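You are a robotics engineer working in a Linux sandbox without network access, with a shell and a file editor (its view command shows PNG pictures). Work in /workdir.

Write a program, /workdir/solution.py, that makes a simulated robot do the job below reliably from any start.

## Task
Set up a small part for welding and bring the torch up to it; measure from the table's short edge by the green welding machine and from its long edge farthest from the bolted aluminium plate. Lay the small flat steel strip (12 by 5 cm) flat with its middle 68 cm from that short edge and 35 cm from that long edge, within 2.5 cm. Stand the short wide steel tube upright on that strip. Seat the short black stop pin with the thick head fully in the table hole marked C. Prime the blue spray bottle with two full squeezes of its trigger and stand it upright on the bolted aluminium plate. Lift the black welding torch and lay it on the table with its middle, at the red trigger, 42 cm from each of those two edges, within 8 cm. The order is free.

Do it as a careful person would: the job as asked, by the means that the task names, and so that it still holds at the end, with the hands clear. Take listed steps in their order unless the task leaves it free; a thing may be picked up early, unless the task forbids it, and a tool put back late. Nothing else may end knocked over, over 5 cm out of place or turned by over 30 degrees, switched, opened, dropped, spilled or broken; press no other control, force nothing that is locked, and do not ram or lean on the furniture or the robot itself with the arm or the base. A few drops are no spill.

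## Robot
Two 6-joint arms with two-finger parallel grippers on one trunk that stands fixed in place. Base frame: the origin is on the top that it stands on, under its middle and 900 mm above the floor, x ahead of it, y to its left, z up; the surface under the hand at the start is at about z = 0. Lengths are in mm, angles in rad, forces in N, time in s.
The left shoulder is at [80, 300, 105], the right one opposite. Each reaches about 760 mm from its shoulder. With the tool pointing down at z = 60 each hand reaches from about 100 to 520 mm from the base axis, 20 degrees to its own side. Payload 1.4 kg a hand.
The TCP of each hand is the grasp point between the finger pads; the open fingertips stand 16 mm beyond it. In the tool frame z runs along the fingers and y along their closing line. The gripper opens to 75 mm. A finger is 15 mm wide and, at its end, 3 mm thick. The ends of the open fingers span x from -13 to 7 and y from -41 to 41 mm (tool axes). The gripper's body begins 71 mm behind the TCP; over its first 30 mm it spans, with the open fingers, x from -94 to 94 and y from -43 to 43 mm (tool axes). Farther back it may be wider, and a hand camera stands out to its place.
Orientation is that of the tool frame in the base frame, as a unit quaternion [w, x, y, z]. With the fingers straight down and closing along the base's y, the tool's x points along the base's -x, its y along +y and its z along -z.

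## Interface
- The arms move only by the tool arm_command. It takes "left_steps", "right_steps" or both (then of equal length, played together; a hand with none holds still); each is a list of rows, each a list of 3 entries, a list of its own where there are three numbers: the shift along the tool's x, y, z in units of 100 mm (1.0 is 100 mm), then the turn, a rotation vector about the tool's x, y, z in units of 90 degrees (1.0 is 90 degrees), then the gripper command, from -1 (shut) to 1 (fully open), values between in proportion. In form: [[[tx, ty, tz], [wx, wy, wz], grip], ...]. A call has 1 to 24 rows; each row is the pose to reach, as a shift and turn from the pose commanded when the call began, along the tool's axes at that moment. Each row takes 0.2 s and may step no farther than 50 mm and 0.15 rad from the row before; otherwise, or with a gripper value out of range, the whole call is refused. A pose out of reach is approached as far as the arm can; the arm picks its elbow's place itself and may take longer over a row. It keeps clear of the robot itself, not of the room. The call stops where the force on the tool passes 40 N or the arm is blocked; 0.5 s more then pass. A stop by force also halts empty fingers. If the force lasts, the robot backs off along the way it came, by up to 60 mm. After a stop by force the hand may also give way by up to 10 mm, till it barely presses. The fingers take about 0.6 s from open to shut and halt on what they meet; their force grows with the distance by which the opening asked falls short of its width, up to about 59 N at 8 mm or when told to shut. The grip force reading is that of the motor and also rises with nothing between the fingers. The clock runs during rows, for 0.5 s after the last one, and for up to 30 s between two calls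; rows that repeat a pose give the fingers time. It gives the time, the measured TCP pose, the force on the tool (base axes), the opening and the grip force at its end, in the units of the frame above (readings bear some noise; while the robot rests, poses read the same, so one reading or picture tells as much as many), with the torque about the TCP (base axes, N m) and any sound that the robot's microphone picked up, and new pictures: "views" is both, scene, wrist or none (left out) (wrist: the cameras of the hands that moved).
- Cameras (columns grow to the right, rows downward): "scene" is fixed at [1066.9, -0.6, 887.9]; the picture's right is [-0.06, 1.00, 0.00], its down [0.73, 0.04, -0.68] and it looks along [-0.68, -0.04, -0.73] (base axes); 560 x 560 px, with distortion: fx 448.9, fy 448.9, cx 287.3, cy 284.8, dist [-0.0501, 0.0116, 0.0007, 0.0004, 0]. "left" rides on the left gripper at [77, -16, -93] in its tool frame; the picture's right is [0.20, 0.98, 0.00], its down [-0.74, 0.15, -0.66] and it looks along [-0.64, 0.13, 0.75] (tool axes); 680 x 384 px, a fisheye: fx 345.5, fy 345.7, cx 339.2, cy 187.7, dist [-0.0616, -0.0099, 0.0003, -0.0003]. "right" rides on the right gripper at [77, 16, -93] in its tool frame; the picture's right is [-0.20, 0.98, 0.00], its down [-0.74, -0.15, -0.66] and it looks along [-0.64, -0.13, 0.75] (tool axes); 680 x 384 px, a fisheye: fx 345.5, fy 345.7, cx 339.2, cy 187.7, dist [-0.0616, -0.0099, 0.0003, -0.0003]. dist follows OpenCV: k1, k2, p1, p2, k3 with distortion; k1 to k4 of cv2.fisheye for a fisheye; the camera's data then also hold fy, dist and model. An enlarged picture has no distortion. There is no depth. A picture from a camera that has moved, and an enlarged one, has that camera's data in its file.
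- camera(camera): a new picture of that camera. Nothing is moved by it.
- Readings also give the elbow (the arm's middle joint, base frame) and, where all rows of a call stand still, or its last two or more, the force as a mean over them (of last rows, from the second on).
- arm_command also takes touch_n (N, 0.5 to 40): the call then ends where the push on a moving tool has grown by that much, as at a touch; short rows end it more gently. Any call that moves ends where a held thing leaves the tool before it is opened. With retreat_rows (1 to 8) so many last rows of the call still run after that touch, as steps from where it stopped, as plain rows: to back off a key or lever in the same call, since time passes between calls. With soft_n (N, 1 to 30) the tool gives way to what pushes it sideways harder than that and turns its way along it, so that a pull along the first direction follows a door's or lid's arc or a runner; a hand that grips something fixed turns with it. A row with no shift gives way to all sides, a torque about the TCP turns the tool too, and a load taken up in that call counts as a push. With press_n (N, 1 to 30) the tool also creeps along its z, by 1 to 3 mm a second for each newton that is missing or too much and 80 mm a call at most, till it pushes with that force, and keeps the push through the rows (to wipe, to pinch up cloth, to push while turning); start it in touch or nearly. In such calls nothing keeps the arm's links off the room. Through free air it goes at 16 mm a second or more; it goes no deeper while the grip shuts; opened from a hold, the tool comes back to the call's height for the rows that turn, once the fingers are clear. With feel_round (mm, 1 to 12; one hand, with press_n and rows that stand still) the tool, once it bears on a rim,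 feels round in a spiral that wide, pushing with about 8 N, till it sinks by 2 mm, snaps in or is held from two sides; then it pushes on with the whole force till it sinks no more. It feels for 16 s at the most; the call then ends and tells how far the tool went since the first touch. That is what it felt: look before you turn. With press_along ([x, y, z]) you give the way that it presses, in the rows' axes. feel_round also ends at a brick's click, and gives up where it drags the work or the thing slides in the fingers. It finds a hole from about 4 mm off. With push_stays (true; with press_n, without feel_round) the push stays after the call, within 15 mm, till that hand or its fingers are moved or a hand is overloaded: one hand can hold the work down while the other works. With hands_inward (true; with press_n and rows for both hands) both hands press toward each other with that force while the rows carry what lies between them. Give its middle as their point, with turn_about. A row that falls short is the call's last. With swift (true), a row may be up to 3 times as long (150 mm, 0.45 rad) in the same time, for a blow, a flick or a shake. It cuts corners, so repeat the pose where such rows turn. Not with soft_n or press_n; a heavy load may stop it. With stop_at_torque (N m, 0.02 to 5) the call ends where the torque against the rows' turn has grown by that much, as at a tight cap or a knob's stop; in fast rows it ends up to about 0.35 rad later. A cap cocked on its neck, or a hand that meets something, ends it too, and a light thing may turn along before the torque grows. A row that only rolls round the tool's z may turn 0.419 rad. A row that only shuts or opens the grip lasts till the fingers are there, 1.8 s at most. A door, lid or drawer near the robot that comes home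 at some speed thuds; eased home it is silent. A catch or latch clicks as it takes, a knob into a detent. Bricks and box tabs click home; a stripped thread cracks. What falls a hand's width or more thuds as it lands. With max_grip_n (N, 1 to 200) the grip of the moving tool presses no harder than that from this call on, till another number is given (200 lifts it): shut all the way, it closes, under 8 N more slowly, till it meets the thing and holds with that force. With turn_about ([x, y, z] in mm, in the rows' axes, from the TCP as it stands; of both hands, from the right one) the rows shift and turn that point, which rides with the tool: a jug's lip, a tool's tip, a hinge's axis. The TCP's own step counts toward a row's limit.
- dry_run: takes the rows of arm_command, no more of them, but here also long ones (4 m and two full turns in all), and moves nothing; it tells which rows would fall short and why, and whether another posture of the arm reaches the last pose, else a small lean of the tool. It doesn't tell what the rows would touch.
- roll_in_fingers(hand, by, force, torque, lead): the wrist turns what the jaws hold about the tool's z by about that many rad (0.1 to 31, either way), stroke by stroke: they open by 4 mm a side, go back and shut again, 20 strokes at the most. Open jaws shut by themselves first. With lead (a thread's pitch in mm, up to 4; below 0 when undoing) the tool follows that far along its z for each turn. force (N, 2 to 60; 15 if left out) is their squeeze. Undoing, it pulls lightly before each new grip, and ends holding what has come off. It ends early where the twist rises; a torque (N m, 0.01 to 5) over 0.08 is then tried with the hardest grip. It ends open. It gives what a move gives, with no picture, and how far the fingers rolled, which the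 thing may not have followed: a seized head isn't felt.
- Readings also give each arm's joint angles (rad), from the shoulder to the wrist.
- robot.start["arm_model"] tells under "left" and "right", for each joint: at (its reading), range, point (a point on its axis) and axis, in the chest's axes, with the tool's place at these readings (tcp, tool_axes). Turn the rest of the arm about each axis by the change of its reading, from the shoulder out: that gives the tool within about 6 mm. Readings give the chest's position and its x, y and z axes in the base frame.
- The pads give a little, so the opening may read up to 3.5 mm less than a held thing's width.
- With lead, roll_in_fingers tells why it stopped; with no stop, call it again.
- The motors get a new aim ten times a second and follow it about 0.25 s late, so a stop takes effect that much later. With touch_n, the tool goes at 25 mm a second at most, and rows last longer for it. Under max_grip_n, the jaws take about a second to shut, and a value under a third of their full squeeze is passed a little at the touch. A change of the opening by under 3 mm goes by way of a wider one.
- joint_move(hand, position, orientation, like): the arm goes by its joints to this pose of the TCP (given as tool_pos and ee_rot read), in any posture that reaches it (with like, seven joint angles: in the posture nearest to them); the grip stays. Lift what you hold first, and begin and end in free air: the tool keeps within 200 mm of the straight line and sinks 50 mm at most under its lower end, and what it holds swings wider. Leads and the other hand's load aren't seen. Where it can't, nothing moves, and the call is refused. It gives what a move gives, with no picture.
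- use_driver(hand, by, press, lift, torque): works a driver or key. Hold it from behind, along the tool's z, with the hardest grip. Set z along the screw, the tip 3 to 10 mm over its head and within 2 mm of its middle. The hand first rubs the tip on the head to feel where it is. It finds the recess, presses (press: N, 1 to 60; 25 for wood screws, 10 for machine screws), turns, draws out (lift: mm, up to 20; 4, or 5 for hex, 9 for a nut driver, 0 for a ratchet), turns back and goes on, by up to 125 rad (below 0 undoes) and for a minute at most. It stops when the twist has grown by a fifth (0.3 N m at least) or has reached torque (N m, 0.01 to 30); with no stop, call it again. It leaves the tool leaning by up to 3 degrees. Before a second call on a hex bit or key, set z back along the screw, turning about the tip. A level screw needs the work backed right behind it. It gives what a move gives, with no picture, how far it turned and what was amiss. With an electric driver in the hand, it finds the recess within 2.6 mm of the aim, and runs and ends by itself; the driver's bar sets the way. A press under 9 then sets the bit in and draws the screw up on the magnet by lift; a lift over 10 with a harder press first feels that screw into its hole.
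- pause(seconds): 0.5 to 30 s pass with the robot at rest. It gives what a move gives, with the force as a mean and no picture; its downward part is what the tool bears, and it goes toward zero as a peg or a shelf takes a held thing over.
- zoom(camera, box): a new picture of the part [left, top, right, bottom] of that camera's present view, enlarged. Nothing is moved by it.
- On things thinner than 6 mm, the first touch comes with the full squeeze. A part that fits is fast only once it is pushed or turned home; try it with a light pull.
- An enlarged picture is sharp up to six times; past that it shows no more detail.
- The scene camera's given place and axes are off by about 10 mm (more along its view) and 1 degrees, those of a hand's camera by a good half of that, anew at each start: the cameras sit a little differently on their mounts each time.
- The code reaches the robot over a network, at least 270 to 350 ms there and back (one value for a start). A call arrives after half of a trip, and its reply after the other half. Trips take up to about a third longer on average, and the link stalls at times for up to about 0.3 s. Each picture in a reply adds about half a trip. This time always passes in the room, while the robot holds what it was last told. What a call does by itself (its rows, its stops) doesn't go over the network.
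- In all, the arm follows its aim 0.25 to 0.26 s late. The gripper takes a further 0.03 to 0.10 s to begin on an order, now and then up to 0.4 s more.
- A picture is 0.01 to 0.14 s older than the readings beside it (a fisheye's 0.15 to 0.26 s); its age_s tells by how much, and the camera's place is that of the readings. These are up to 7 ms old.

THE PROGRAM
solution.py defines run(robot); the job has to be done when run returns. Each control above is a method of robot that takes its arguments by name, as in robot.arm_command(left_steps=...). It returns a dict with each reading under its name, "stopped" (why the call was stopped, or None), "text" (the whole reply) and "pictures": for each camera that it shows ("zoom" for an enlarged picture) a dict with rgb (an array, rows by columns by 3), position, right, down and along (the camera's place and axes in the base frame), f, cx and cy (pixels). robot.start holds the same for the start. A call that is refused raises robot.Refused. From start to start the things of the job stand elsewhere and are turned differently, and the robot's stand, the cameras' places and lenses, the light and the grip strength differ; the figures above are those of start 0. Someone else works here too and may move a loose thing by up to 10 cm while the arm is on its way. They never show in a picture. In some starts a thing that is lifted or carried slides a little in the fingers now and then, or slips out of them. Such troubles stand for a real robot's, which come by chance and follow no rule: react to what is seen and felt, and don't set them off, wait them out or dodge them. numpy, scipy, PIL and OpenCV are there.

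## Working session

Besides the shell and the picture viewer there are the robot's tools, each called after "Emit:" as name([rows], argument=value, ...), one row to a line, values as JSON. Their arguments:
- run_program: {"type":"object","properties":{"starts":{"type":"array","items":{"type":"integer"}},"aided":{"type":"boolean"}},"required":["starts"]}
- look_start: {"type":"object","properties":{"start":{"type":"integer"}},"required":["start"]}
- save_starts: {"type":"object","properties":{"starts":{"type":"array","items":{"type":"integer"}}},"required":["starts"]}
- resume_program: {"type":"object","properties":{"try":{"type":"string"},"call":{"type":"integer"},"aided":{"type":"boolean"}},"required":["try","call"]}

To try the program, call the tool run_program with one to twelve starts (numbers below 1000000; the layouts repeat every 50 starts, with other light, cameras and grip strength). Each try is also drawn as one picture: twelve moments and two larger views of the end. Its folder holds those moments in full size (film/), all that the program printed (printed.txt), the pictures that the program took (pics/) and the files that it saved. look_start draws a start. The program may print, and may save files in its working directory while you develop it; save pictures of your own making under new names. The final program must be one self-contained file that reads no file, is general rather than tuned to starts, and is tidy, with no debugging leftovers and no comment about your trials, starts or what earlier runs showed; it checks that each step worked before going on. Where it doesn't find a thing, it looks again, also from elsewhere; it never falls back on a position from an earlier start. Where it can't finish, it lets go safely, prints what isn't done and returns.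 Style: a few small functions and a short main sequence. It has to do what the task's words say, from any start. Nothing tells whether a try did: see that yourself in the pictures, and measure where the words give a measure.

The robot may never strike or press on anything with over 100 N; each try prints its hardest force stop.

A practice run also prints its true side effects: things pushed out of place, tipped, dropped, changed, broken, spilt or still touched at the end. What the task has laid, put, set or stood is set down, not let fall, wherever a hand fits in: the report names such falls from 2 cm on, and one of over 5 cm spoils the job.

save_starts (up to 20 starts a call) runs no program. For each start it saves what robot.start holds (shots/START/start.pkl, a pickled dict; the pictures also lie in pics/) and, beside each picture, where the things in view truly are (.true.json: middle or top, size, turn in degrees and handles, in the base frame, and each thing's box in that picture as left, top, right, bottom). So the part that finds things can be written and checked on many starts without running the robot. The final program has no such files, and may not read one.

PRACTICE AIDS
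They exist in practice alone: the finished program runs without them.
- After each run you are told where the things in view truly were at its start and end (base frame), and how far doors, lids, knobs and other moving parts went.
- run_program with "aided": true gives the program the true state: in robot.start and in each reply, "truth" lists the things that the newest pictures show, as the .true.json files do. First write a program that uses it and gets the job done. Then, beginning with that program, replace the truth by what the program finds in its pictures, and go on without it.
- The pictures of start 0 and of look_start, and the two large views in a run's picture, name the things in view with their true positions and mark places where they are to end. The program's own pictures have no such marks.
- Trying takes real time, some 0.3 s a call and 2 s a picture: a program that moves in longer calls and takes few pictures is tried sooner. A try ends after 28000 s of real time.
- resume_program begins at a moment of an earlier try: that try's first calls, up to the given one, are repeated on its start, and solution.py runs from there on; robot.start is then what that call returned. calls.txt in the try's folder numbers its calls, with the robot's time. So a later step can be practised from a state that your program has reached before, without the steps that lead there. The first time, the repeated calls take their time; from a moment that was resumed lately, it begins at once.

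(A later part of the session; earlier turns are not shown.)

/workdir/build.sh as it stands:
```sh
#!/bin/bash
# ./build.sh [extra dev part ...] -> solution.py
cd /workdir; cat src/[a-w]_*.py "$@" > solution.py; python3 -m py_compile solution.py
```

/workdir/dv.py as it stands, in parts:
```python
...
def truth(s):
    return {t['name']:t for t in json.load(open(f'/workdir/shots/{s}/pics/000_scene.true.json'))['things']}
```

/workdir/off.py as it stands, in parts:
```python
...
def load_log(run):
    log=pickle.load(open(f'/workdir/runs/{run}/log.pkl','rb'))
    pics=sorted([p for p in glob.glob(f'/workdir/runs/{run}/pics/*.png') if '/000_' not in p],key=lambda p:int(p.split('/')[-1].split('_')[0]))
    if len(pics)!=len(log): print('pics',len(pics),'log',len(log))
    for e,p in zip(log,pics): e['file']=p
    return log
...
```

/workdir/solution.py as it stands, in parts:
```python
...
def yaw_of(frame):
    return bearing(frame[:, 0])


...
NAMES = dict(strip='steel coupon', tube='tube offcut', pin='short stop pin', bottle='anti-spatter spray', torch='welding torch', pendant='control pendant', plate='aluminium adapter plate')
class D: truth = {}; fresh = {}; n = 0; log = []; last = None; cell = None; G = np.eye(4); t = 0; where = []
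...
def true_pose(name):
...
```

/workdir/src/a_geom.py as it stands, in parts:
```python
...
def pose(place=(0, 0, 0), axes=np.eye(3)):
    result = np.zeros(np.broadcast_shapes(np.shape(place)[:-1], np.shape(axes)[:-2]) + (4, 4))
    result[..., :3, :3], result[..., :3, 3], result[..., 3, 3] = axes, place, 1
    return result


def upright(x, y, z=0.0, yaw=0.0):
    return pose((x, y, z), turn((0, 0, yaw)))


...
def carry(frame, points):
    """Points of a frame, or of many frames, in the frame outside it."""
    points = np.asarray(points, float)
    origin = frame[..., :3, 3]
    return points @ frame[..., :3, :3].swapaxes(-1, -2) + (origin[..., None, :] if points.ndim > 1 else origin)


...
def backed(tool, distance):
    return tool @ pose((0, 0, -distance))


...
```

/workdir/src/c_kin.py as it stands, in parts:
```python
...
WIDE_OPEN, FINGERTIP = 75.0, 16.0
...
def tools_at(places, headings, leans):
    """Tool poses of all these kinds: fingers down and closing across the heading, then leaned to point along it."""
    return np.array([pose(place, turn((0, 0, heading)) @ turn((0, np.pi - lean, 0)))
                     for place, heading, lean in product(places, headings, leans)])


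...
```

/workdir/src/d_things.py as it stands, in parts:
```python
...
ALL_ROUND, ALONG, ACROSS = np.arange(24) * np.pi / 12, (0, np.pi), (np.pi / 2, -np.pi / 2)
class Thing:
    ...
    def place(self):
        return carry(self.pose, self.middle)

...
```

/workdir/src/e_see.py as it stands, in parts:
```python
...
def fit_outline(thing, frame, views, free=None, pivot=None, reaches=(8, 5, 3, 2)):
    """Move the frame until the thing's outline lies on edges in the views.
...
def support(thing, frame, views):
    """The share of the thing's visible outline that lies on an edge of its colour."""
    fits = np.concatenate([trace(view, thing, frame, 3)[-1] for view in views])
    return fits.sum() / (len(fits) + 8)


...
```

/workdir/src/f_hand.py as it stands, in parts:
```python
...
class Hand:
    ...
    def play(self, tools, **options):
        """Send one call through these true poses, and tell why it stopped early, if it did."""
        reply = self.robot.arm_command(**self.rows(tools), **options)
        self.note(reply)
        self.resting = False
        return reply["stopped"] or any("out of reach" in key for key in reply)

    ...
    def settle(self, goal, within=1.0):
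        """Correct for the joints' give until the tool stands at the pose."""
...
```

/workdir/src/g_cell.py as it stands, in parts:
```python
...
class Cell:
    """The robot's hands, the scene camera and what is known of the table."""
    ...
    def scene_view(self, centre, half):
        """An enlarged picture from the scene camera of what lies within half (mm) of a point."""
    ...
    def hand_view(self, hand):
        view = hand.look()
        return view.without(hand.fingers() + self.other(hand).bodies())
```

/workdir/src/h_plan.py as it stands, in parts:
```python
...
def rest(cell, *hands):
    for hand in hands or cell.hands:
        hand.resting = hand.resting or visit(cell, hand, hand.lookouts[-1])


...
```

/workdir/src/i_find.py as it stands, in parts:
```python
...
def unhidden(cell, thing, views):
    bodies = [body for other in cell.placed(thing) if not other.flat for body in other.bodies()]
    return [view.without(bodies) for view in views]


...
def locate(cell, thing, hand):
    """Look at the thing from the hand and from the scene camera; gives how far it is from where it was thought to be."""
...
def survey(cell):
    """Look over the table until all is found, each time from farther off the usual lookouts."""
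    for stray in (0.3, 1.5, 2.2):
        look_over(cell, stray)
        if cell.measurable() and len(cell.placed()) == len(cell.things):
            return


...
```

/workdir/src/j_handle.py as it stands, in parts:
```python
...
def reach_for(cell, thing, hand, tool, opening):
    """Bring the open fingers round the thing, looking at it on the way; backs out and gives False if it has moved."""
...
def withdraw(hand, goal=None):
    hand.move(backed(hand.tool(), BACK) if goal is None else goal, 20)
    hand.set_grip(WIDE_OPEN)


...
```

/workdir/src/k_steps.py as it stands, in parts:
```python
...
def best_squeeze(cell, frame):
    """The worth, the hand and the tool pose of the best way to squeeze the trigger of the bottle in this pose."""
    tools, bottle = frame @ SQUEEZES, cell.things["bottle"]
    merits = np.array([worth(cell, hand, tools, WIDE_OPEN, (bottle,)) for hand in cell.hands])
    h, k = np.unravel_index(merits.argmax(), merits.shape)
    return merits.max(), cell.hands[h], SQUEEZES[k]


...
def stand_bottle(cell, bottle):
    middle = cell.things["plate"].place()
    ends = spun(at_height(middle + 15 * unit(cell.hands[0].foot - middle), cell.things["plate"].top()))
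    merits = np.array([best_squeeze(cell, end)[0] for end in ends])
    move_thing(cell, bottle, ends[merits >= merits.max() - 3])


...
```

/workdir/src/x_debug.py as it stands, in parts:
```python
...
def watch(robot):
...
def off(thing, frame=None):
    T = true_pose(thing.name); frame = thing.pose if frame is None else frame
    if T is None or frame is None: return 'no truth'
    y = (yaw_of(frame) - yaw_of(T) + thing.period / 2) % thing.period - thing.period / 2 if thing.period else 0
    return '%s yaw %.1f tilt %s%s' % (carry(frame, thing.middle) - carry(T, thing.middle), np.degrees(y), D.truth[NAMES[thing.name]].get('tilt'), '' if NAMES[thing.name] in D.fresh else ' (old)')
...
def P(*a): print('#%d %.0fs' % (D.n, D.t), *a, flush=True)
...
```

View /workdir/viz/a.png

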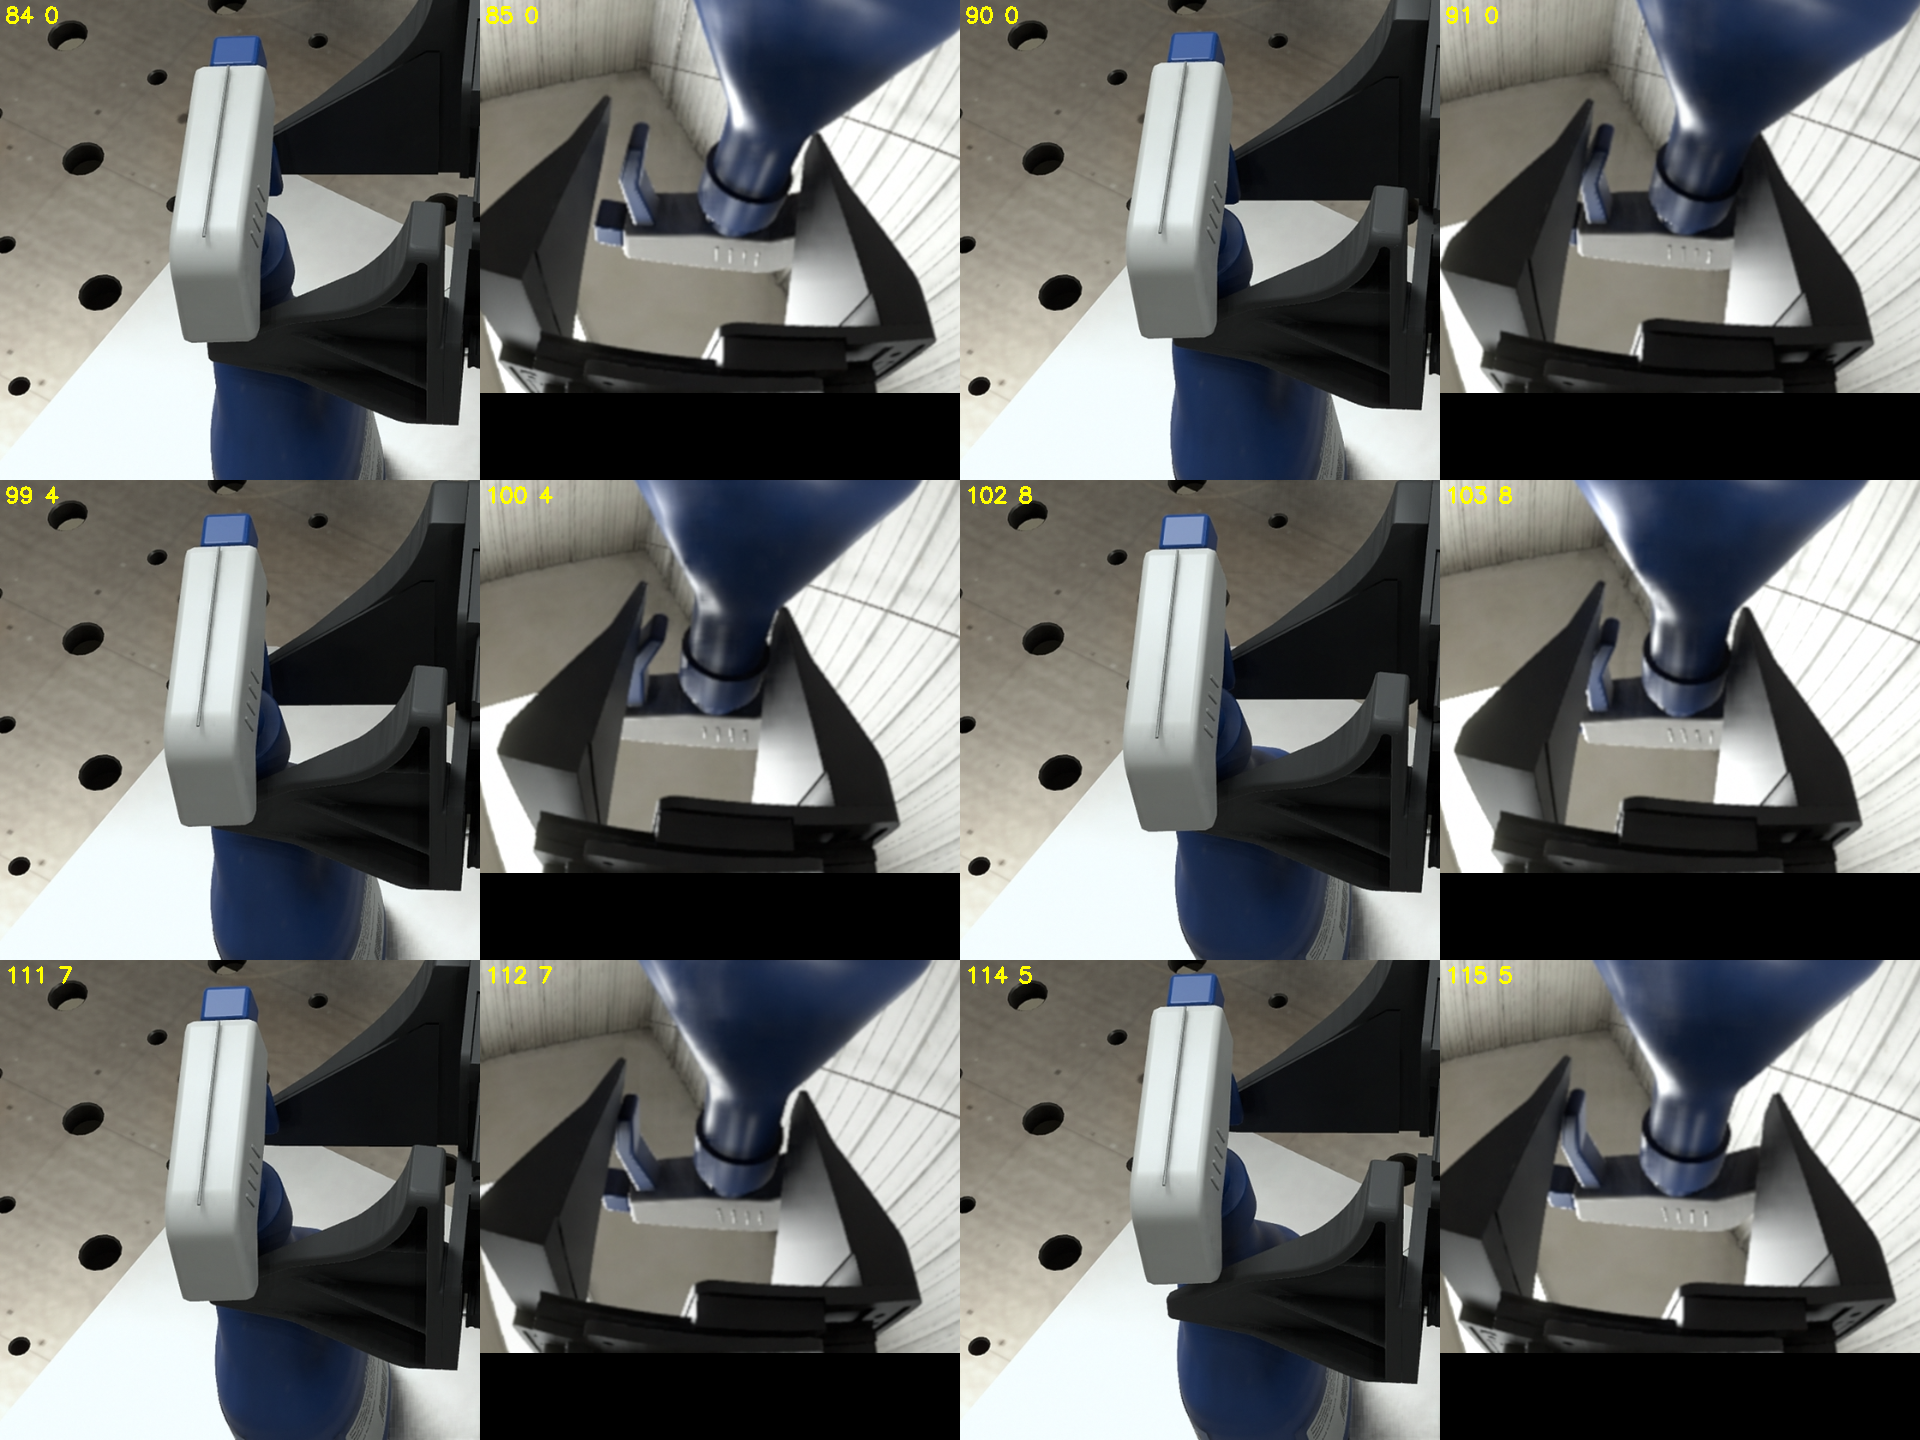

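```bash
cd /workdir; cat src/e_see.py; sed -n 1,30p src/c_kin.py; python - <<'EOF'
from off import *
import re
for run in '019_start0 019_start5 020_start1 020_start3 020_start4 020_start6 020_start7 021_start17 021_start28'.split():
    log=load_log(run); txt=open('runs/%s/printed.txt'%run).read().splitlines()
    for i,l in enumerate(txt):
        if 'squeeze' in l and l.startswith('#'):
            n=int(l.split()[0][1:]); shut=[x for x in txt[i-3:i] if 'shut' in x][-1].split()[-1]
            a=[e for e in log if e['call']<n][-1]; b=[e for e in log if e['call']>n][1]
            D.G=a['G']; D.truth=a['truth']; A=true_pose('bottle'); D.truth=b['truth']; B=inv(A)@true_pose('bottle')
            print(run,n,'shut',shut,'moved',B[:3,3],'yaw %.0f'%np.degrees(yaw_of(B)),'tilt',b['truth'][NAMES['bottle']]['tilt'])
EOF
grep -n "def squeeze" -A12 runs/021_start17/solution.py; grep -n "^SQUEEZES\|^TRIGGER" runs/021_start17/solution.py
```

```text
# ---------------------------------------------------------------- finding things in pictures

ON_TABLE = np.diag([15, 15, 0, 0, 0, 0.15])[[0, 1, 5]]


def seen_from(eye, points):
    """A flat projection that suits these points, and the indices of their outline in it."""
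    ahead = unit(points.mean(0) - eye)
    across = unit(np.cross(ahead, (0.31, 0.57, 0.76)))
    basis = np.c_[across, np.cross(ahead, across)]

    def flatten(others):
        return 100 * (others - eye) @ basis / np.maximum((others - eye) @ ahead, 1)[:, None]

    return flatten, ConvexHull(flatten(points)).vertices


def outline(view, thing, frame):
    """Points on the thing's outline and marks (its own axes), the way the line runs there, and their colour cues."""
    eye = carry(inv(frame), view.pose[:3, 3])
    marks = [(points, cue) for points, cue in thing.marks
             if unit(eye - points.mean(0)) @ unit(points.mean(0) - thing.middle) > 0.2]
    shapes = [(points, cue, *seen_from(eye, points)) for points, cue in thing.parts + marks]
    found, solid = [], len(thing.parts)
    for k, (points, cue, _, order) in enumerate(shapes):
        sides = np.roll(points[order], -1, 0) - points[order]
        ends = np.cumsum(length(sides))
        steps = np.arange(1.0, ends[-1], np.clip(ends[-1] / 70, 2, 5))
        side = np.searchsorted(ends, steps)
        spots = points[order][side] + sides[side] - unit(sides[side]) * (ends[side] - steps)[:, None]
        shown = carry(frame, spots)[:, 2] > -3
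        for others, _, flatten, corners in shapes[:k] + shapes[k + 1:solid] if k < solid else ():
            polygon = flatten(others[corners]).astype(np.float32)
            shown &= np.array([cv2.pointPolygonTest(polygon, spot, True) < -0.3 for spot in flatten(spots).tolist()])
        found.append(np.c_[spots, unit(sides[side]), np.tile(cue, (len(spots), 1))][shown])
    return np.split(np.concatenate(found), 3, axis=1)


def edge_normals(view, points, ways):
    """Pixels of outline points and the outward normals there."""
    pixels = view.project(points)
    along = unit(view.project(points + 0.1 * ways) - pixels)
    return pixels, np.c_[along[:, 1], -along[:, 0]]


def contrast(steps, cues):
    """The size of steps in colour, each by its cue."""
    return np.where(cues.any(-1), (steps * cues).sum(-1), length(steps) * 0.58)


def nearest_edges(image, pixels, normals, cues, reach):
    """For each outline pixel: how far out the best edge lies, and its strength (NaN where it is hidden)."""
    steps = np.linspace(-reach, reach, 2 * int(2 * reach) + 1)
    spots = pixels[:, None] + normals[:, None] * steps[:, None]
    strength = contrast(sample(image, spots - normals[:, None]) - sample(image, spots + normals[:, None]), cues[:, None])
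    weighted = np.nan_to_num(strength) * np.exp(-0.5 * (steps / reach) ** 2)
    best = np.clip(weighted.argmax(1), 1, len(steps) - 2)
    rows = np.arange(len(best))
    before, peak, after = (np.nan_to_num(strength[rows, best + k]) for k in (-1, 0, 1))
    fraction = np.clip(0.5 * (before - after) / np.minimum(before + after - 2 * peak, -1e-6), -1, 1)
    return steps[best] + fraction * (steps[1] - steps[0]), np.where(np.isnan(strength).any(1), np.nan, peak)


def trace(view, thing, frame, reach):
    """The outline's points with the edges found within reach (mm) of them: pixels, normals, weights, and how they fit."""
    points, ways, cues = outline(view, thing, frame)
    placed = carry(frame, points)
    pixels, normals = edge_normals(view, placed, ways @ frame[:3, :3].T)
    scale = view.scale(carry(frame, thing.middle))
    span = max(reach * scale, 2)
    offsets, strengths = nearest_edges(view.log, pixels, normals, cues, span)
    shown = np.isfinite(strengths) & view.shows(pixels + span * normals, placed) & view.shows(pixels - span * normals, placed)
    weights = np.clip((strengths - 0.03) / 0.12, 0, 1)
    fits = weights * np.exp(-0.5 * offsets ** 2 / (0.5 + (1.15 * scale) ** 2))
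    return [column[shown] for column in (points, pixels + normals * offsets[:, None], normals, weights, fits)]


def fit_outline(thing, frame, views, free=None, pivot=None, reaches=(8, 5, 3, 2)):
    """Move the frame until the thing's outline lies on edges in the views.

    It moves on the table, or by the free nudges (each as large as is likely) of a pivot that it hangs on.
    """
    if free is None:
        free = ON_TABLE if thing.period or frame[2, 2] < 0.9 else ON_TABLE[:2]
    pivot = frame if pivot is None else pivot
    hold, amounts = inv(pivot) @ frame, np.zeros(len(free))
    for reach in reaches:
        traces = [trace(view, thing, frame, reach) for view in views]

        def misses(trial):
            moved = nudged(pivot, trial @ free) @ hold
            return np.concatenate([np.nan_to_num(((view.project(carry(moved, points)) - edges) * normals).sum(1)) * weights
                                   for view, (points, edges, normals, weights, _) in zip(views, traces)] + [trial])

        amounts = least_squares(misses, amounts, loss="cauchy", f_scale=reach / 2, max_nfev=12).x
        frame = nudged(pivot, amounts @ free) @ hold
    return frame


def support(thing, frame, views):
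    """The share of the thing's visible outline that lies on an edge of its colour."""
    fits = np.concatenate([trace(view, thing, frame, 3)[-1] for view in views])
    return fits.sum() / (len(fits) + 8)


def slid(thing, frame, views):
    """The frame shifted on the table to the few spots nearby where the thing's outline has the most contrast."""
    shifts = at_height(2.0 * (np.moveaxis(np.indices((27, 27)), 0, -1) - 13), 0)
    score = np.zeros((27, 27))
    for view in views:
        points, ways, cues = (column[::2] for column in outline(view, thing, frame))
        placed = carry(frame, points)
        across = edge_normals(view, placed, ways @ frame[:3, :3].T)[1] * 1.5 * view.scale(carry(frame, thing.middle))
        placed = placed + shifts[..., None, :]
        pixels = view.project(placed)
        strength = contrast(sample(view.log, pixels - across) - sample(view.log, pixels + across), cues)
        score += np.nansum((np.clip(strength / 0.2, 0, 1) - 0.3) * view.shows(pixels, placed), -1)
    peaks = score == ndimage.maximum_filter(score, 7)
    return list(pose(shifts[peaks][np.argsort(-score[peaks])[:3]]) @ frame)


def likely_places(thing, views, low, high, rests, count):
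    """Poses within a rectangle of the table at which the thing's colours show in the views."""
    step = 4.0 if thing.radius > 30 else 2.0
    border = int((thing.radius + 70) / step)
    layers = {}

    def shifted(view, cue, point):
        key = id(view), tuple(cue), round(point[2] / 5)
        if key not in layers:
            image = np.clip(view.log @ cue - view.table_colour @ cue, -0.4, 1.5)
            layers[key] = view.top_view(image, low - border * step, high + border * step, step, 5 * key[2])
        i, j = np.clip(np.round(point[:2] / step).astype(int), 1 - border, border - 1)
        return layers[key][border + i:i - border, border + j:j - border]

    found = []
    for rest in rests:
        period = thing.period if rest[2, 2] > 0.9 else 2 * np.pi
        for yaw in np.arange(0, max(period, 0.1), np.pi / 18 if thing.radius > 50 else np.pi / 9):
            frame = upright(0, 0, 0, yaw) @ rest
            score = np.mean([probe_score(shifted, views, frame, *probe) for probe in thing.probes], 0)
            for cell in peaks_of(score, 0.05, 7):
                found.append((score[tuple(cell.round().astype(int))], upright(*(low + cell * step)) @ frame))
    chosen = []
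    for _, frame in sorted(found, key=lambda entry: -entry[0]):
        if len(chosen) < count and all(differs(thing, frame, other) > 14 for other in chosen):
            chosen.append(frame)
    return chosen


def probe_score(shifted, views, frame, cue, points, around=None):
    """Map of how much more the colour cue shows at these points than at others; if none are named, round about them."""
    points = carry(frame, points)
    if around is None:
        around = at_height(points[(points[:, :2] @ circle(1, 12).T).argmax(0), :2] + circle(20, 12), 0)
    else:
        around = carry(frame, around)
    inside, outside = (np.array([[shifted(view, cue, point) for point in group] for view in views]) for group in (points, around))
    level = np.sort(np.nan_to_num(outside, nan=0.1), 1)[:, [int(0.6 * len(around))]]
    return np.nansum(inside - level, (0, 1)) / np.maximum(np.isfinite(inside).sum((0, 1)), 0.7 * len(points) * np.sqrt(len(views)))


def differs(thing, one, other):
    """How far (mm) the thing's surface lies apart in two poses."""
    return thing.distance(carry(one, thing.points), other).max()


def finger_outline(opening):
    """Points along the outlines of both fingers, and the way that the outline runs there."""
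    sides = np.diff(FINGER_OUTLINE, axis=0)
    points = (FINGER_OUTLINE[:-1, None] + sides[:, None] * np.linspace(0.1, 0.9, 4)[:, None]).reshape(-1, 3)
    points, ways = points + (0, opening / 2, 0), unit(np.repeat(sides, 4, 0))
    return np.r_[points, points * (1, -1, 1)], np.r_[-ways, ways * (1, -1, 1)]


def fit_mount(views, told):
    """The camera's true pose on the hand, from the outlines of the open fingers in its pictures."""
    lens = copy(views[0])
    image = np.mean([view.log for view in views], 0)
    points, ways = finger_outline(WIDE_OPEN - 0.9)
    lens.pose = told
    _, normals = edge_normals(lens, points, ways)
    shifts = np.array(list(product(np.arange(-24, 24.1, 1.5), repeat=3)))
    pixels = lens.project(points[::3] - shifts[:, None])
    grey = image.mean(2)
    darker = sample(grey, pixels + 3 * normals[::3]) - sample(grey, pixels - 3 * normals[::3])
    change = np.r_[shifts[np.clip(np.nan_to_num(darker), -0.3, 0.4).sum(1).argmax()], 0, 0, 0]
    spread = np.array([7, 7, 7, 0.006, 0.006, 0.006])
    for reach in (5, 3, 2, 2):
        lens.pose = nudged(told, change)
        pixels, normals = edge_normals(lens, points, ways)
        offsets, strengths = nearest_edges(image, pixels, normals, np.tile(DARK, (len(points), 1)), reach)

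        def misses(trial):
            lens.pose = nudged(told, trial)
            return np.r_[(((lens.project(points) - pixels) * normals).sum(1) - offsets) * (strengths > 0.06), trial / spread]

        change = least_squares(misses, change, loss="soft_l1", x_scale=spread).x
    return nudged(told, change)


# ---------------------------------------------------------------- the robot's build

FOOT, FOOT_PLATE = np.array([(60, 300, 0), (45, 110, 10)])
LINKS = np.array([(20, 0, 105), (0, 0, 264), (-60, 0, 245), (0, 0, 74), (0, 0, 0), (43.5, 0, 166.5)])
JOINT_AXES = np.eye(3)[[2, 1, 1, 1, 0, 2]]
JOINT_LOW = np.array([-2.5, -1.53, 0.04, -1.535, -1.535, -2.055])
JOINT_HIGH = np.array([2.5, 2.05, 3.05, 1.535, 1.535, 2.055])
WIDE_OPEN, FINGERTIP = 75.0, 16.0
# One finger as its camera sees it, with y counted outward from the pad.
FINGER_OUTLINE = np.array([(7, 18, -40), (7, 11.5, -25), (7, 6.3, -10), (7, 4.8, 0), (7, 3.3, 8), (7, 2.2, 13.5),
                           (4.5, 2.6, 16), (-3.5, 0.5, 16), (-8, 0, 8), (-15, 0, 0), (-22.1, 0, -10), (-30.2, 0, -22)])
# Slices of one finger: z, the x of its slanted edge, its thickness.
FINGER_SLICES = [(14.5, -6, 3), (8, -12, 3.6), (0, -19, 5), (-10, -28, 7), (-22, -40, 12), (-36, -58, 18), (-52, -97, 27)]


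def links(joints):
    """Poses of the arm's links from its foot out, for one or many sets of joint angles; the last is the tool's."""
    spins = turn(JOINT_AXES * np.asarray(joints)[..., None])
    frames = pose((spins @ LINKS[..., None])[..., 0], spins)
    for k in range(1, 6):
        frames[..., k, :, :] = frames[..., k - 1, :, :] @ frames[..., k, :, :]
    return frames


def joints_for(tool):
    """Joint angles that reach a tool pose (given from the arm's foot) with the elbow up."""
    x, y, z = np.moveaxis(carry(tool, -LINKS[5]), -1, 0)
    swing = np.arctan2(y, x)
019_start0 81 shut 47.6 moved [ 6.4 -1.7  0. ] yaw -2 tilt 0
019_start0 89 shut 51.2 moved [4.9 1.8 0. ] yaw 4 tilt 0
019_start5 87 shut 27.9 moved [12.9  6.9  0. ] yaw 16 tilt 0
019_start5 95 shut 44.9 moved [9.9 0.9 0. ] yaw 2 tilt 0
020_start1 87 shut 46.4 moved [4.8 1.1 0. ] yaw 1 tilt 0
020_start1 94 shut 45.2 moved [ 3.2 -0.5  0. ] yaw 2 tilt 0
020_start3 143 shut 46.5 moved [ 1.7 -1.3  0. ] yaw 2 tilt 0
020_start3 151 shut 46.8 moved [8.3 1.5 1. ] yaw 2 tilt 3
020_start4 148 shut 46.9 moved [ 5.1 -0.1  0. ] yaw 3 tilt 0
020_start4 156 shut 30.5 moved [-1.   0.2  0. ] yaw -3 tilt 0
020_start4 347 shut 45.1 moved [4.8 1.  0. ] yaw 2 tilt 0
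020_start6 79 shut 45.4 moved [0.5 1.6 0. ] yaw 4 tilt 0
020_start6 86 shut 51.4 moved [ 3.3 -0.9  0. ] yaw -3 tilt 0
020_start7 85 shut 51.5 moved [ 3.  -1.7  0. ] yaw -2 tilt 0
020_start7 95 shut 51.6 moved [ 6.1 -0.1  0. ] yaw -4 tilt 0
021_start17 87 shut 51.3 moved [ 7.9 -1.7  0. ] yaw -4 tilt 0
021_start17 95 shut 51.4 moved [ 4.5 -1.5  0. ] yaw -5 tilt 0
021_start28 90 shut 51.9 moved [ 4.3 -3.8  0. ] yaw -6 tilt 0
021_start28 98 shut 51.7 moved [ 5.  -0.4  0. ] yaw -4 tilt 0
1418:def squeeze(hand, frame, tool):
1419-    """Work the trigger once, with the hand following so that the bottle stays; tells whether the pump was heard."""
1420-    clicks = hand.clicks
1421-    for opening in (TRIGGER_OUT + 2, 0, TRIGGER_OUT + 2, WIDE_OPEN):
1422-        hand.asked = opening
1423-        shift = (np.clip(opening, TRIGGER_IN, TRIGGER_OUT) - TRIGGER_OUT) / 2
1424-        hand.play(np.array([frame @ pose((shift, 0, 0)) @ tool] * 4))
1425-    return hand.clicks > clicks
1426-
1427-
1428-def seat(cell, hand, end):
1429-    """Try the pin's tip on the hole, and round about it, until it sinks; then press it home."""
1430-    for count, shift in enumerate(PECKS):
1403:SQUEEZES = backed(tools_at([(15.5, 0, 150)], ACROSS, (1.45, 1.55)), 5)
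1404:TRIGGER_OUT, TRIGGER_IN = 63.0, 51.0
```

```bash
cd /workdir; cat > src/y_sq.py <<'EOF'


def watch_step(cell, hand, bottle, tag):
    r = D.last; f = r.get(hand.name + '_grip_force'); c = r.get(hand.name + '_contact_force')
    cell.scene_view(carry(bottle.pose, (10, 0, 170)), 80)
    t = D.truth[NAMES['bottle']]; T = inv(bottle.pose) @ hand.tool(); B = inv(bottle.pose) @ true_pose('bottle')
    P(tag, 'open', hand.opening, 'f', f, c, 'trig', D.truth.get('anti-spatter spray trigger', {}).get('now'), 'tool', T[:3, 3], 'bottle', B[:3, 3], 'yaw %.0f' % np.degrees(yaw_of(B)), 'tilt', t['tilt'])

def stand_free(cell, bottle, hand, tool):
    for _ in range(4):
        views = unhidden(cell, bottle, [cell.hand_view(hand), cell.scene_view(bottle.place(), bottle.radius + 60)])
        frame = fit_outline(bottle, bottle.pose, views, np.diag([10, 4, 2, 0.05, 0.05, 0.1]))
        P('free?', 'tilt %.1f' % np.degrees(np.arccos(frame[2, 2])), '%.2f' % support(bottle, frame, views), off(bottle, frame), (inv(bottle.pose) @ frame)[:3, 3])
        bottle.pose = upright(*frame[:2, 3], bottle.pose[2, 3], yaw_of(frame))
        hand.settle(bottle.pose @ tool, 1.5)
        if frame[2, 2] > np.cos(0.03):
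            return

def run(robot):
    watch(robot)
    try:
        cell = Cell(robot); survey(cell); bottle = cell.things['bottle']
        stand_bottle(cell, bottle); rest(cell)
        for z, lean, force, steps in VARIANTS:
            global SQUEEZES
            SQUEEZES = backed(tools_at([(15.5, 0, z)], ACROSS, (lean,)), 5)
            merit, hand, tool = best_squeeze(cell, bottle.pose)
            P('VARIANT', z, lean, force, steps, merit, hand.name)
            if not reach_for(cell, bottle, hand, tool, WIDE_OPEN): continue
            for again in range(2):
                watch_step(cell, hand, bottle, 'start')
                for opening, ahead, up in steps:
                    hand.asked = opening
                    goal = pose(bottle.pose[:3, :3] @ (ahead, 0, up)) @ hand.tool()
                    hand.play(np.array([goal] * (2 if opening else 6)), max_grip_n=force)
                    if D.last['stopped']: print(D.last['stopped'])
                    watch_step(cell, hand, bottle, opening)
                stand_free(cell, bottle, hand, tool)
            withdraw(hand); locate(cell, bottle, hand)
    except Exception: traceback.print_exc()
    P('END cpu %.0f' % time.process_time()); print((' ' * 150 + '\n') * 40)
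DOWN = [(66, 0, -1), (58, -2, -2), (0, -4, -3), (58, 4, -2), (WIDE_OPEN, 2, 0)]
FLAT = [(66, 0, 0), (0, -6, 0), (WIDE_OPEN, 6, 0)]
QUICK = [(66, 0, -1), (0, -6, -5), (WIDE_OPEN, 6, -1)]
VARIANTS = [(159, 1.65, 25, DOWN), (159, 1.65, 25, QUICK), (154, 1.55, 25, QUICK), (159, 1.65, 25, FLAT)]
EOF
./build.sh src/x_debug.py src/y_sq.py
```

```text
(no output)
```

Emit:
run_program(starts=[25,17,23], aided=true)

```text
start 25: the program ran to its end; ended at 456 s after 233 calls; force stops 0; side effects: none; picture: runs/024_start25/film.png
truly, at the start (base frame, mm): welding torch middle [404.0, 138.0, 17.0], turned 118.0 degrees; welding table top [300.0, 40.0, 0.0], turned -90.0 degrees; short stop pin middle [230.0, 50.0, 32.0], turned -90.0 degrees; fixture hole marked C top [332.0, -137.0, -22.0], turned -90.0 degrees; steel coupon middle [246.0, -160.0, 3.0], turned 0.0 degrees; tube offcut middle [183.0, -108.0, 15.0], turned 88.0 degrees; anti-spatter spray middle [383.0, -237.0, 112.0], turned 49.0 degrees; anti-spatter spray trigger middle [363.0, -261.0, 180.0], turned to -0.0 degrees (shut 0.0, open 20.0); aluminium adapter plate top [596.0, 24.0, 13.0], turned -90.0 degrees; emergency stop button middle [262.0, -379.0, 79.0], slid to 0.0 (shut 0.0, open 5.0); low bench clamp pad middle [509.0, -349.0, 88.0], turned to -0.0 degrees (shut -25.0, open 35.0); jog direction switch middle [227.0, -380.0, 64.0], turned to -12.0 degrees (shut -12.0, open 12.0); pliers handle middle [420.0, 472.0, 125.0], turned to 0.1 degrees (shut 0.0, open 24.0); low bench clamp arm middle [552.0, -430.0, 86.0], turned to 0.1 degrees (shut 0.0, open 28.0); welding pliers middle [390.0, 480.0, 107.0], turned -13.0 degrees; torch trigger middle [414.0, 141.0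, 17.0], turned to -0.0 degrees (shut 0.0, open 9.0)
truly, at the end (base frame, mm): welding torch middle [404.0, 138.0, 17.0], turned 118.0 degrees; welding table top [300.0, 40.0, 0.0], turned -90.0 degrees; short stop pin middle [230.0, 50.0, 32.0], turned -90.0 degrees; fixture hole marked C top [332.0, -137.0, -22.0], turned -90.0 degrees; steel coupon middle [246.0, -160.0, 3.0], turned 0.0 degrees; tube offcut middle [183.0, -108.0, 15.0], turned 88.0 degrees; anti-spatter spray middle [546.0, -11.0, 125.0], turned 32.0 degrees; anti-spatter spray trigger middle [520.0, -28.0, 193.0], turned to -0.0 degrees (shut 0.0, open 20.0); aluminium adapter plate top [596.0, 24.0, 13.0], turned -90.0 degrees; clear button middle [183.0, -309.0, 63.0], slid to -0.0 (shut 0.0, open 2.0); voltage trim knob middle [222.0, -264.0, 71.0], turned to -0.0 degrees (shut -90.0, open 90.0); gas test button middle [185.0, -344.0, 61.0], slid to -0.0 (shut 0.0, open 2.0); emergency stop button middle [262.0, -379.0, 79.0], slid to 0.0 (shut 0.0, open 5.0); jog direction switch middle [227.0, -380.0, 64.0], turned to -12.0 degrees (shut -12.0, open 12.0); arc enable button middle [182.0, -274.0, 61.0], slid to -0.0 (shut 0.0, open 2.0); pendant power switch middle [262.0, -264.0, 64.0], turned to 12.0 degrees (shut -12.0, open 12.0)
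truly, parts that move: anti-spatter spray trigger turns from 0 (shut) to 20 (open) degrees: -0 at the start, -0 to 20 on the way, -0 at the end; emergency stop button slides from 0 (shut) to 5 (open) mm: 0 at the start, 0 to 0 on the way, 0 at the end; low bench clamp pad turns from -25 (shut) to 35 (open) degrees: -0 at the start, -0 to -0 on the way, -0 at the end; jog direction switch turns from -12 (shut) to 12 (open) degrees: -12 at the start, -12 to -12 on the way, -12 at the end; pliers handle turns from 0 (shut) to 24 (open) degrees: 0.1 at the start, 0.1 to 0.1 on the way, 0.1 at the end; low bench clamp arm turns from 0 (shut) to 28 (open) degrees: 0.1 at the start, 0.1 to 0.1 on the way, 0.1 at the end; torch trigger turns from 0 (shut) to 9 (open) degrees: -0 at the start, -0 to -0 on the way, -0 at the end; pendant power switch turns from -12 (shut) to 12 (open) degrees: 12 at the start, 12 to 12 on the way, 12 at the end

start 17: the program ran to its end; ended at 472 s after 241 calls; force stops 0; side effects: none; picture: runs/024_start17/film.png
truly, at the start (base frame, mm): welding torch middle [404.0, 88.0, 17.0], turned 118.0 degrees; welding table top [300.0, -10.0, 0.0], turned -90.0 degrees; short stop pin middle [230.0, 0.0, 32.0], turned -90.0 degrees; fixture hole marked C top [332.0, -187.0, -22.0], turned -90.0 degrees; steel coupon middle [181.0, -88.0, 3.0], turned 0.0 degrees; tube offcut middle [169.0, -201.0, 15.0], turned -178.0 degrees; anti-spatter spray middle [404.0, -144.0, 112.0], turned 6.0 degrees; anti-spatter spray trigger middle [374.0, -147.0, 180.0], turned to -0.0 degrees (shut 0.0, open 20.0); aluminium adapter plate top [596.0, -26.0, 13.0], turned -90.0 degrees; pliers handle middle [420.0, 422.0, 125.0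], turned to 0.1 degrees (shut 0.0, open 24.0); welding pliers middle [390.0, 430.0, 107.0], turned -13.0 degrees; pendant power switch middle [262.0, -314.0, 64.0], turned to 12.0 degrees (shut -12.0, open 12.0); low bench clamp pad middle [509.0, -399.0, 88.0], turned to -0.0 degrees (shut -25.0, open 35.0); steel tool stand middle [403.0, 441.0, 59.0], turned -58.0 degrees; voltage trim knob middle [222.0, -314.0, 71.0], turned to -0.0 degrees (shut -90.0, open 90.0); emergency stop button middle [262.0, -429.0, 79.0], slid to 0.0 (shut 0.0, open 5.0)
truly, at the end (base frame, mm): welding torch middle [404.0, 88.0, 17.0], turned 118.0 degrees; welding table top [300.0, -10.0, 0.0], turned -90.0 degrees; short stop pin middle [230.0, 0.0, 32.0], turned -90.0 degrees; fixture hole marked C top [332.0, -187.0, -22.0], turned -90.0 degrees; steel coupon middle [181.0, -88.0, 3.0], turned 0.0 degrees; tube offcut middle [169.0, -201.0, 15.0], turned -178.0 degrees; anti-spatter spray middle [554.0, -40.0, 125.0], turned 11.0 degrees; anti-spatter spray trigger middle [524.0, -46.0, 193.0], turned to -0.0 degrees (shut 0.0, open 20.0); aluminium adapter plate top [596.0, -26.0, 13.0], turned -90.0 degrees; voltage trim knob middle [222.0, -314.0, 71.0], turned to -0.0 degrees (shut -90.0, open 90.0); pendant power switch middle [262.0, -314.0, 64.0], turned to 12.0 degrees (shut -12.0, open 12.0); arc enable button middle [182.0, -324.0, 61.0], slid to -0.0 (shut 0.0, open 2.0); clear button middle [183.0, -359.0, 63.0], slid to -0.0 (shut 0.0, open 2.0); gas test button middle [185.0, -394.0, 61.0], slid to -0.0 (shut 0.0, open 2.0); control pendant middle [231.0, -375.0, 33.0], turned -88.0 degrees; emergency stop button middle [262.0, -429.0, 79.0], slid to 0.0 (shut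 0.0, open 5.0)
truly, parts that move: anti-spatter spray trigger turns from 0 (shut) to 20 (open) degrees: -0 at the start, -0 to 20 on the way, -0 at the end; pliers handle turns from 0 (shut) to 24 (open) degrees: 0.1 at the start, 0.1 to 0.1 on the way, 0.1 at the end; pendant power switch turns from -12 (shut) to 12 (open) degrees: 12 at the start, 12 to 12 on the way, 12 at the end; low bench clamp pad turns from -25 (shut) to 35 (open) degrees: -0 at the start, -0 to -0 on the way, -0 at the end; voltage trim knob turns from -90 (shut) to 90 (open) degrees: -0 at the start, -0 to -0 on the way, -0 at the end; emergency stop button slides from 0 (shut) to 5 (open) mm: 0 at the start, 0 to 0 on the way, 0 at the end; jog direction switch turns from -12 (shut) to 12 (open) degrees: -12 at the start, -12 to -12 on the way, -12 at the end; arc enable button slides from 0 (shut) to 2 (open) mm: -0 at the start, -0 to -0 on the way, -0 at the end

start 23: the program ran to its end; ended at 21 s after 5 calls; force stops 0; side effects: none; picture: runs/024_start23/film.png
truly, at the start (base frame, mm): welding torch middle [404.0, 38.0, 17.0], turned 118.0 degrees; welding table top [300.0, -60.0, 0.0], turned -90.0 degrees; short stop pin middle [230.0, -50.0, 32.0], turned -90.0 degrees; fixture hole marked C top [332.0, -237.0, -22.0], turned -90.0 degrees; steel coupon middle [288.0, -206.0, 3.0], turned 0.0 degrees; tube offcut middle [150.0, -233.0, 15.0], turned 93.0 degrees; anti-spatter spray middle [362.0, -298.0, 112.0], turned -89.0 degrees; anti-spatter spray trigger middle [361.0, -267.0, 180.0], turned to -0.0 degrees (shut 0.0, open 20.0); aluminium adapter plate top [596.0, -76.0, 13.0], turned -90.0 degrees; pliers handle middle [420.0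, 372.0, 125.0], turned to 0.1 degrees (shut 0.0, open 24.0); welding pliers middle [390.0, 380.0, 107.0], turned -13.0 degrees; torch nozzle middle [337.0, -103.0, 17.0], turned 118.0 degrees; steel tool stand middle [403.0, 391.0, 59.0], turned -58.0 degrees; pendant power switch middle [262.0, -364.0, 64.0], turned to 12.0 degrees (shut -12.0, open 12.0); torch trigger middle [414.0, 41.0, 17.0], turned to -0.0 degrees (shut 0.0, open 9.0); voltage trim knob middle [222.0, -364.0, 71.0], turned to -0.0 degrees (shut -90.0, open 90.0)
truly, at the end (base frame, mm): welding torch middle [404.0, 38.0, 17.0], turned 118.0 degrees; welding table top [300.0, -60.0, 0.0], turned -90.0 degrees; short stop pin middle [230.0, -50.0, 32.0], turned -90.0 degrees; fixture hole marked C top [332.0, -237.0, -22.0], turned -90.0 degrees; steel coupon middle [288.0, -206.0, 3.0], turned 0.0 degrees; tube offcut middle [150.0, -233.0, 15.0], turned 93.0 degrees; anti-spatter spray middle [362.0, -298.0, 112.0], turned -89.0 degrees; anti-spatter spray trigger middle [361.0, -267.0, 180.0], turned to -0.0 degrees (shut 0.0, open 20.0); aluminium adapter plate top [596.0, -76.0, 13.0], turned -90.0 degrees; pliers handle middle [420.0, 372.0, 125.0], turned to 0.1 degrees (shut 0.0, open 24.0); welding pliers middle [390.0, 380.0, 107.0], turned -13.0 degrees; torch nozzle middle [337.0, -103.0, 17.0], turned 118.0 degrees; steel tool stand middle [403.0, 391.0, 59.0], turned -58.0 degrees; pendant power switch middle [262.0, -364.0, 64.0], turned to 12.0 degrees (shut -12.0, open 12.0); torch trigger middle [414.0, 41.0, 17.0], turned to -0.0 degrees (shut 0.0, open 9.0); voltage trim knob middle [222.0, -364.0, 71.0], turned to -0.0 degrees (shut -90.0, open 90.0)
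truly, parts that move: anti-spatter spray trigger turns from 0 (shut) to 20 (open) degrees: -0 at the start, -0 to -0 on the way, -0 at the end; pliers handle turns from 0 (shut) to 24 (open) degrees: 0.1 at the start, 0.1 to 0.1 on the way, 0.1 at the end; pendant power switch turns from -12 (shut) to 12 (open) degrees: 12 at the start, 12 to 12 on the way, 12 at the end; torch trigger turns from 0 (shut) to 9 (open) degrees: -0 at the start, -0 to -0 on the way, -0 at the end; voltage trim knob turns from -90 (shut) to 90 (open) degrees: -0 at the start, -0 to -0 on the way, -0 at the end
```

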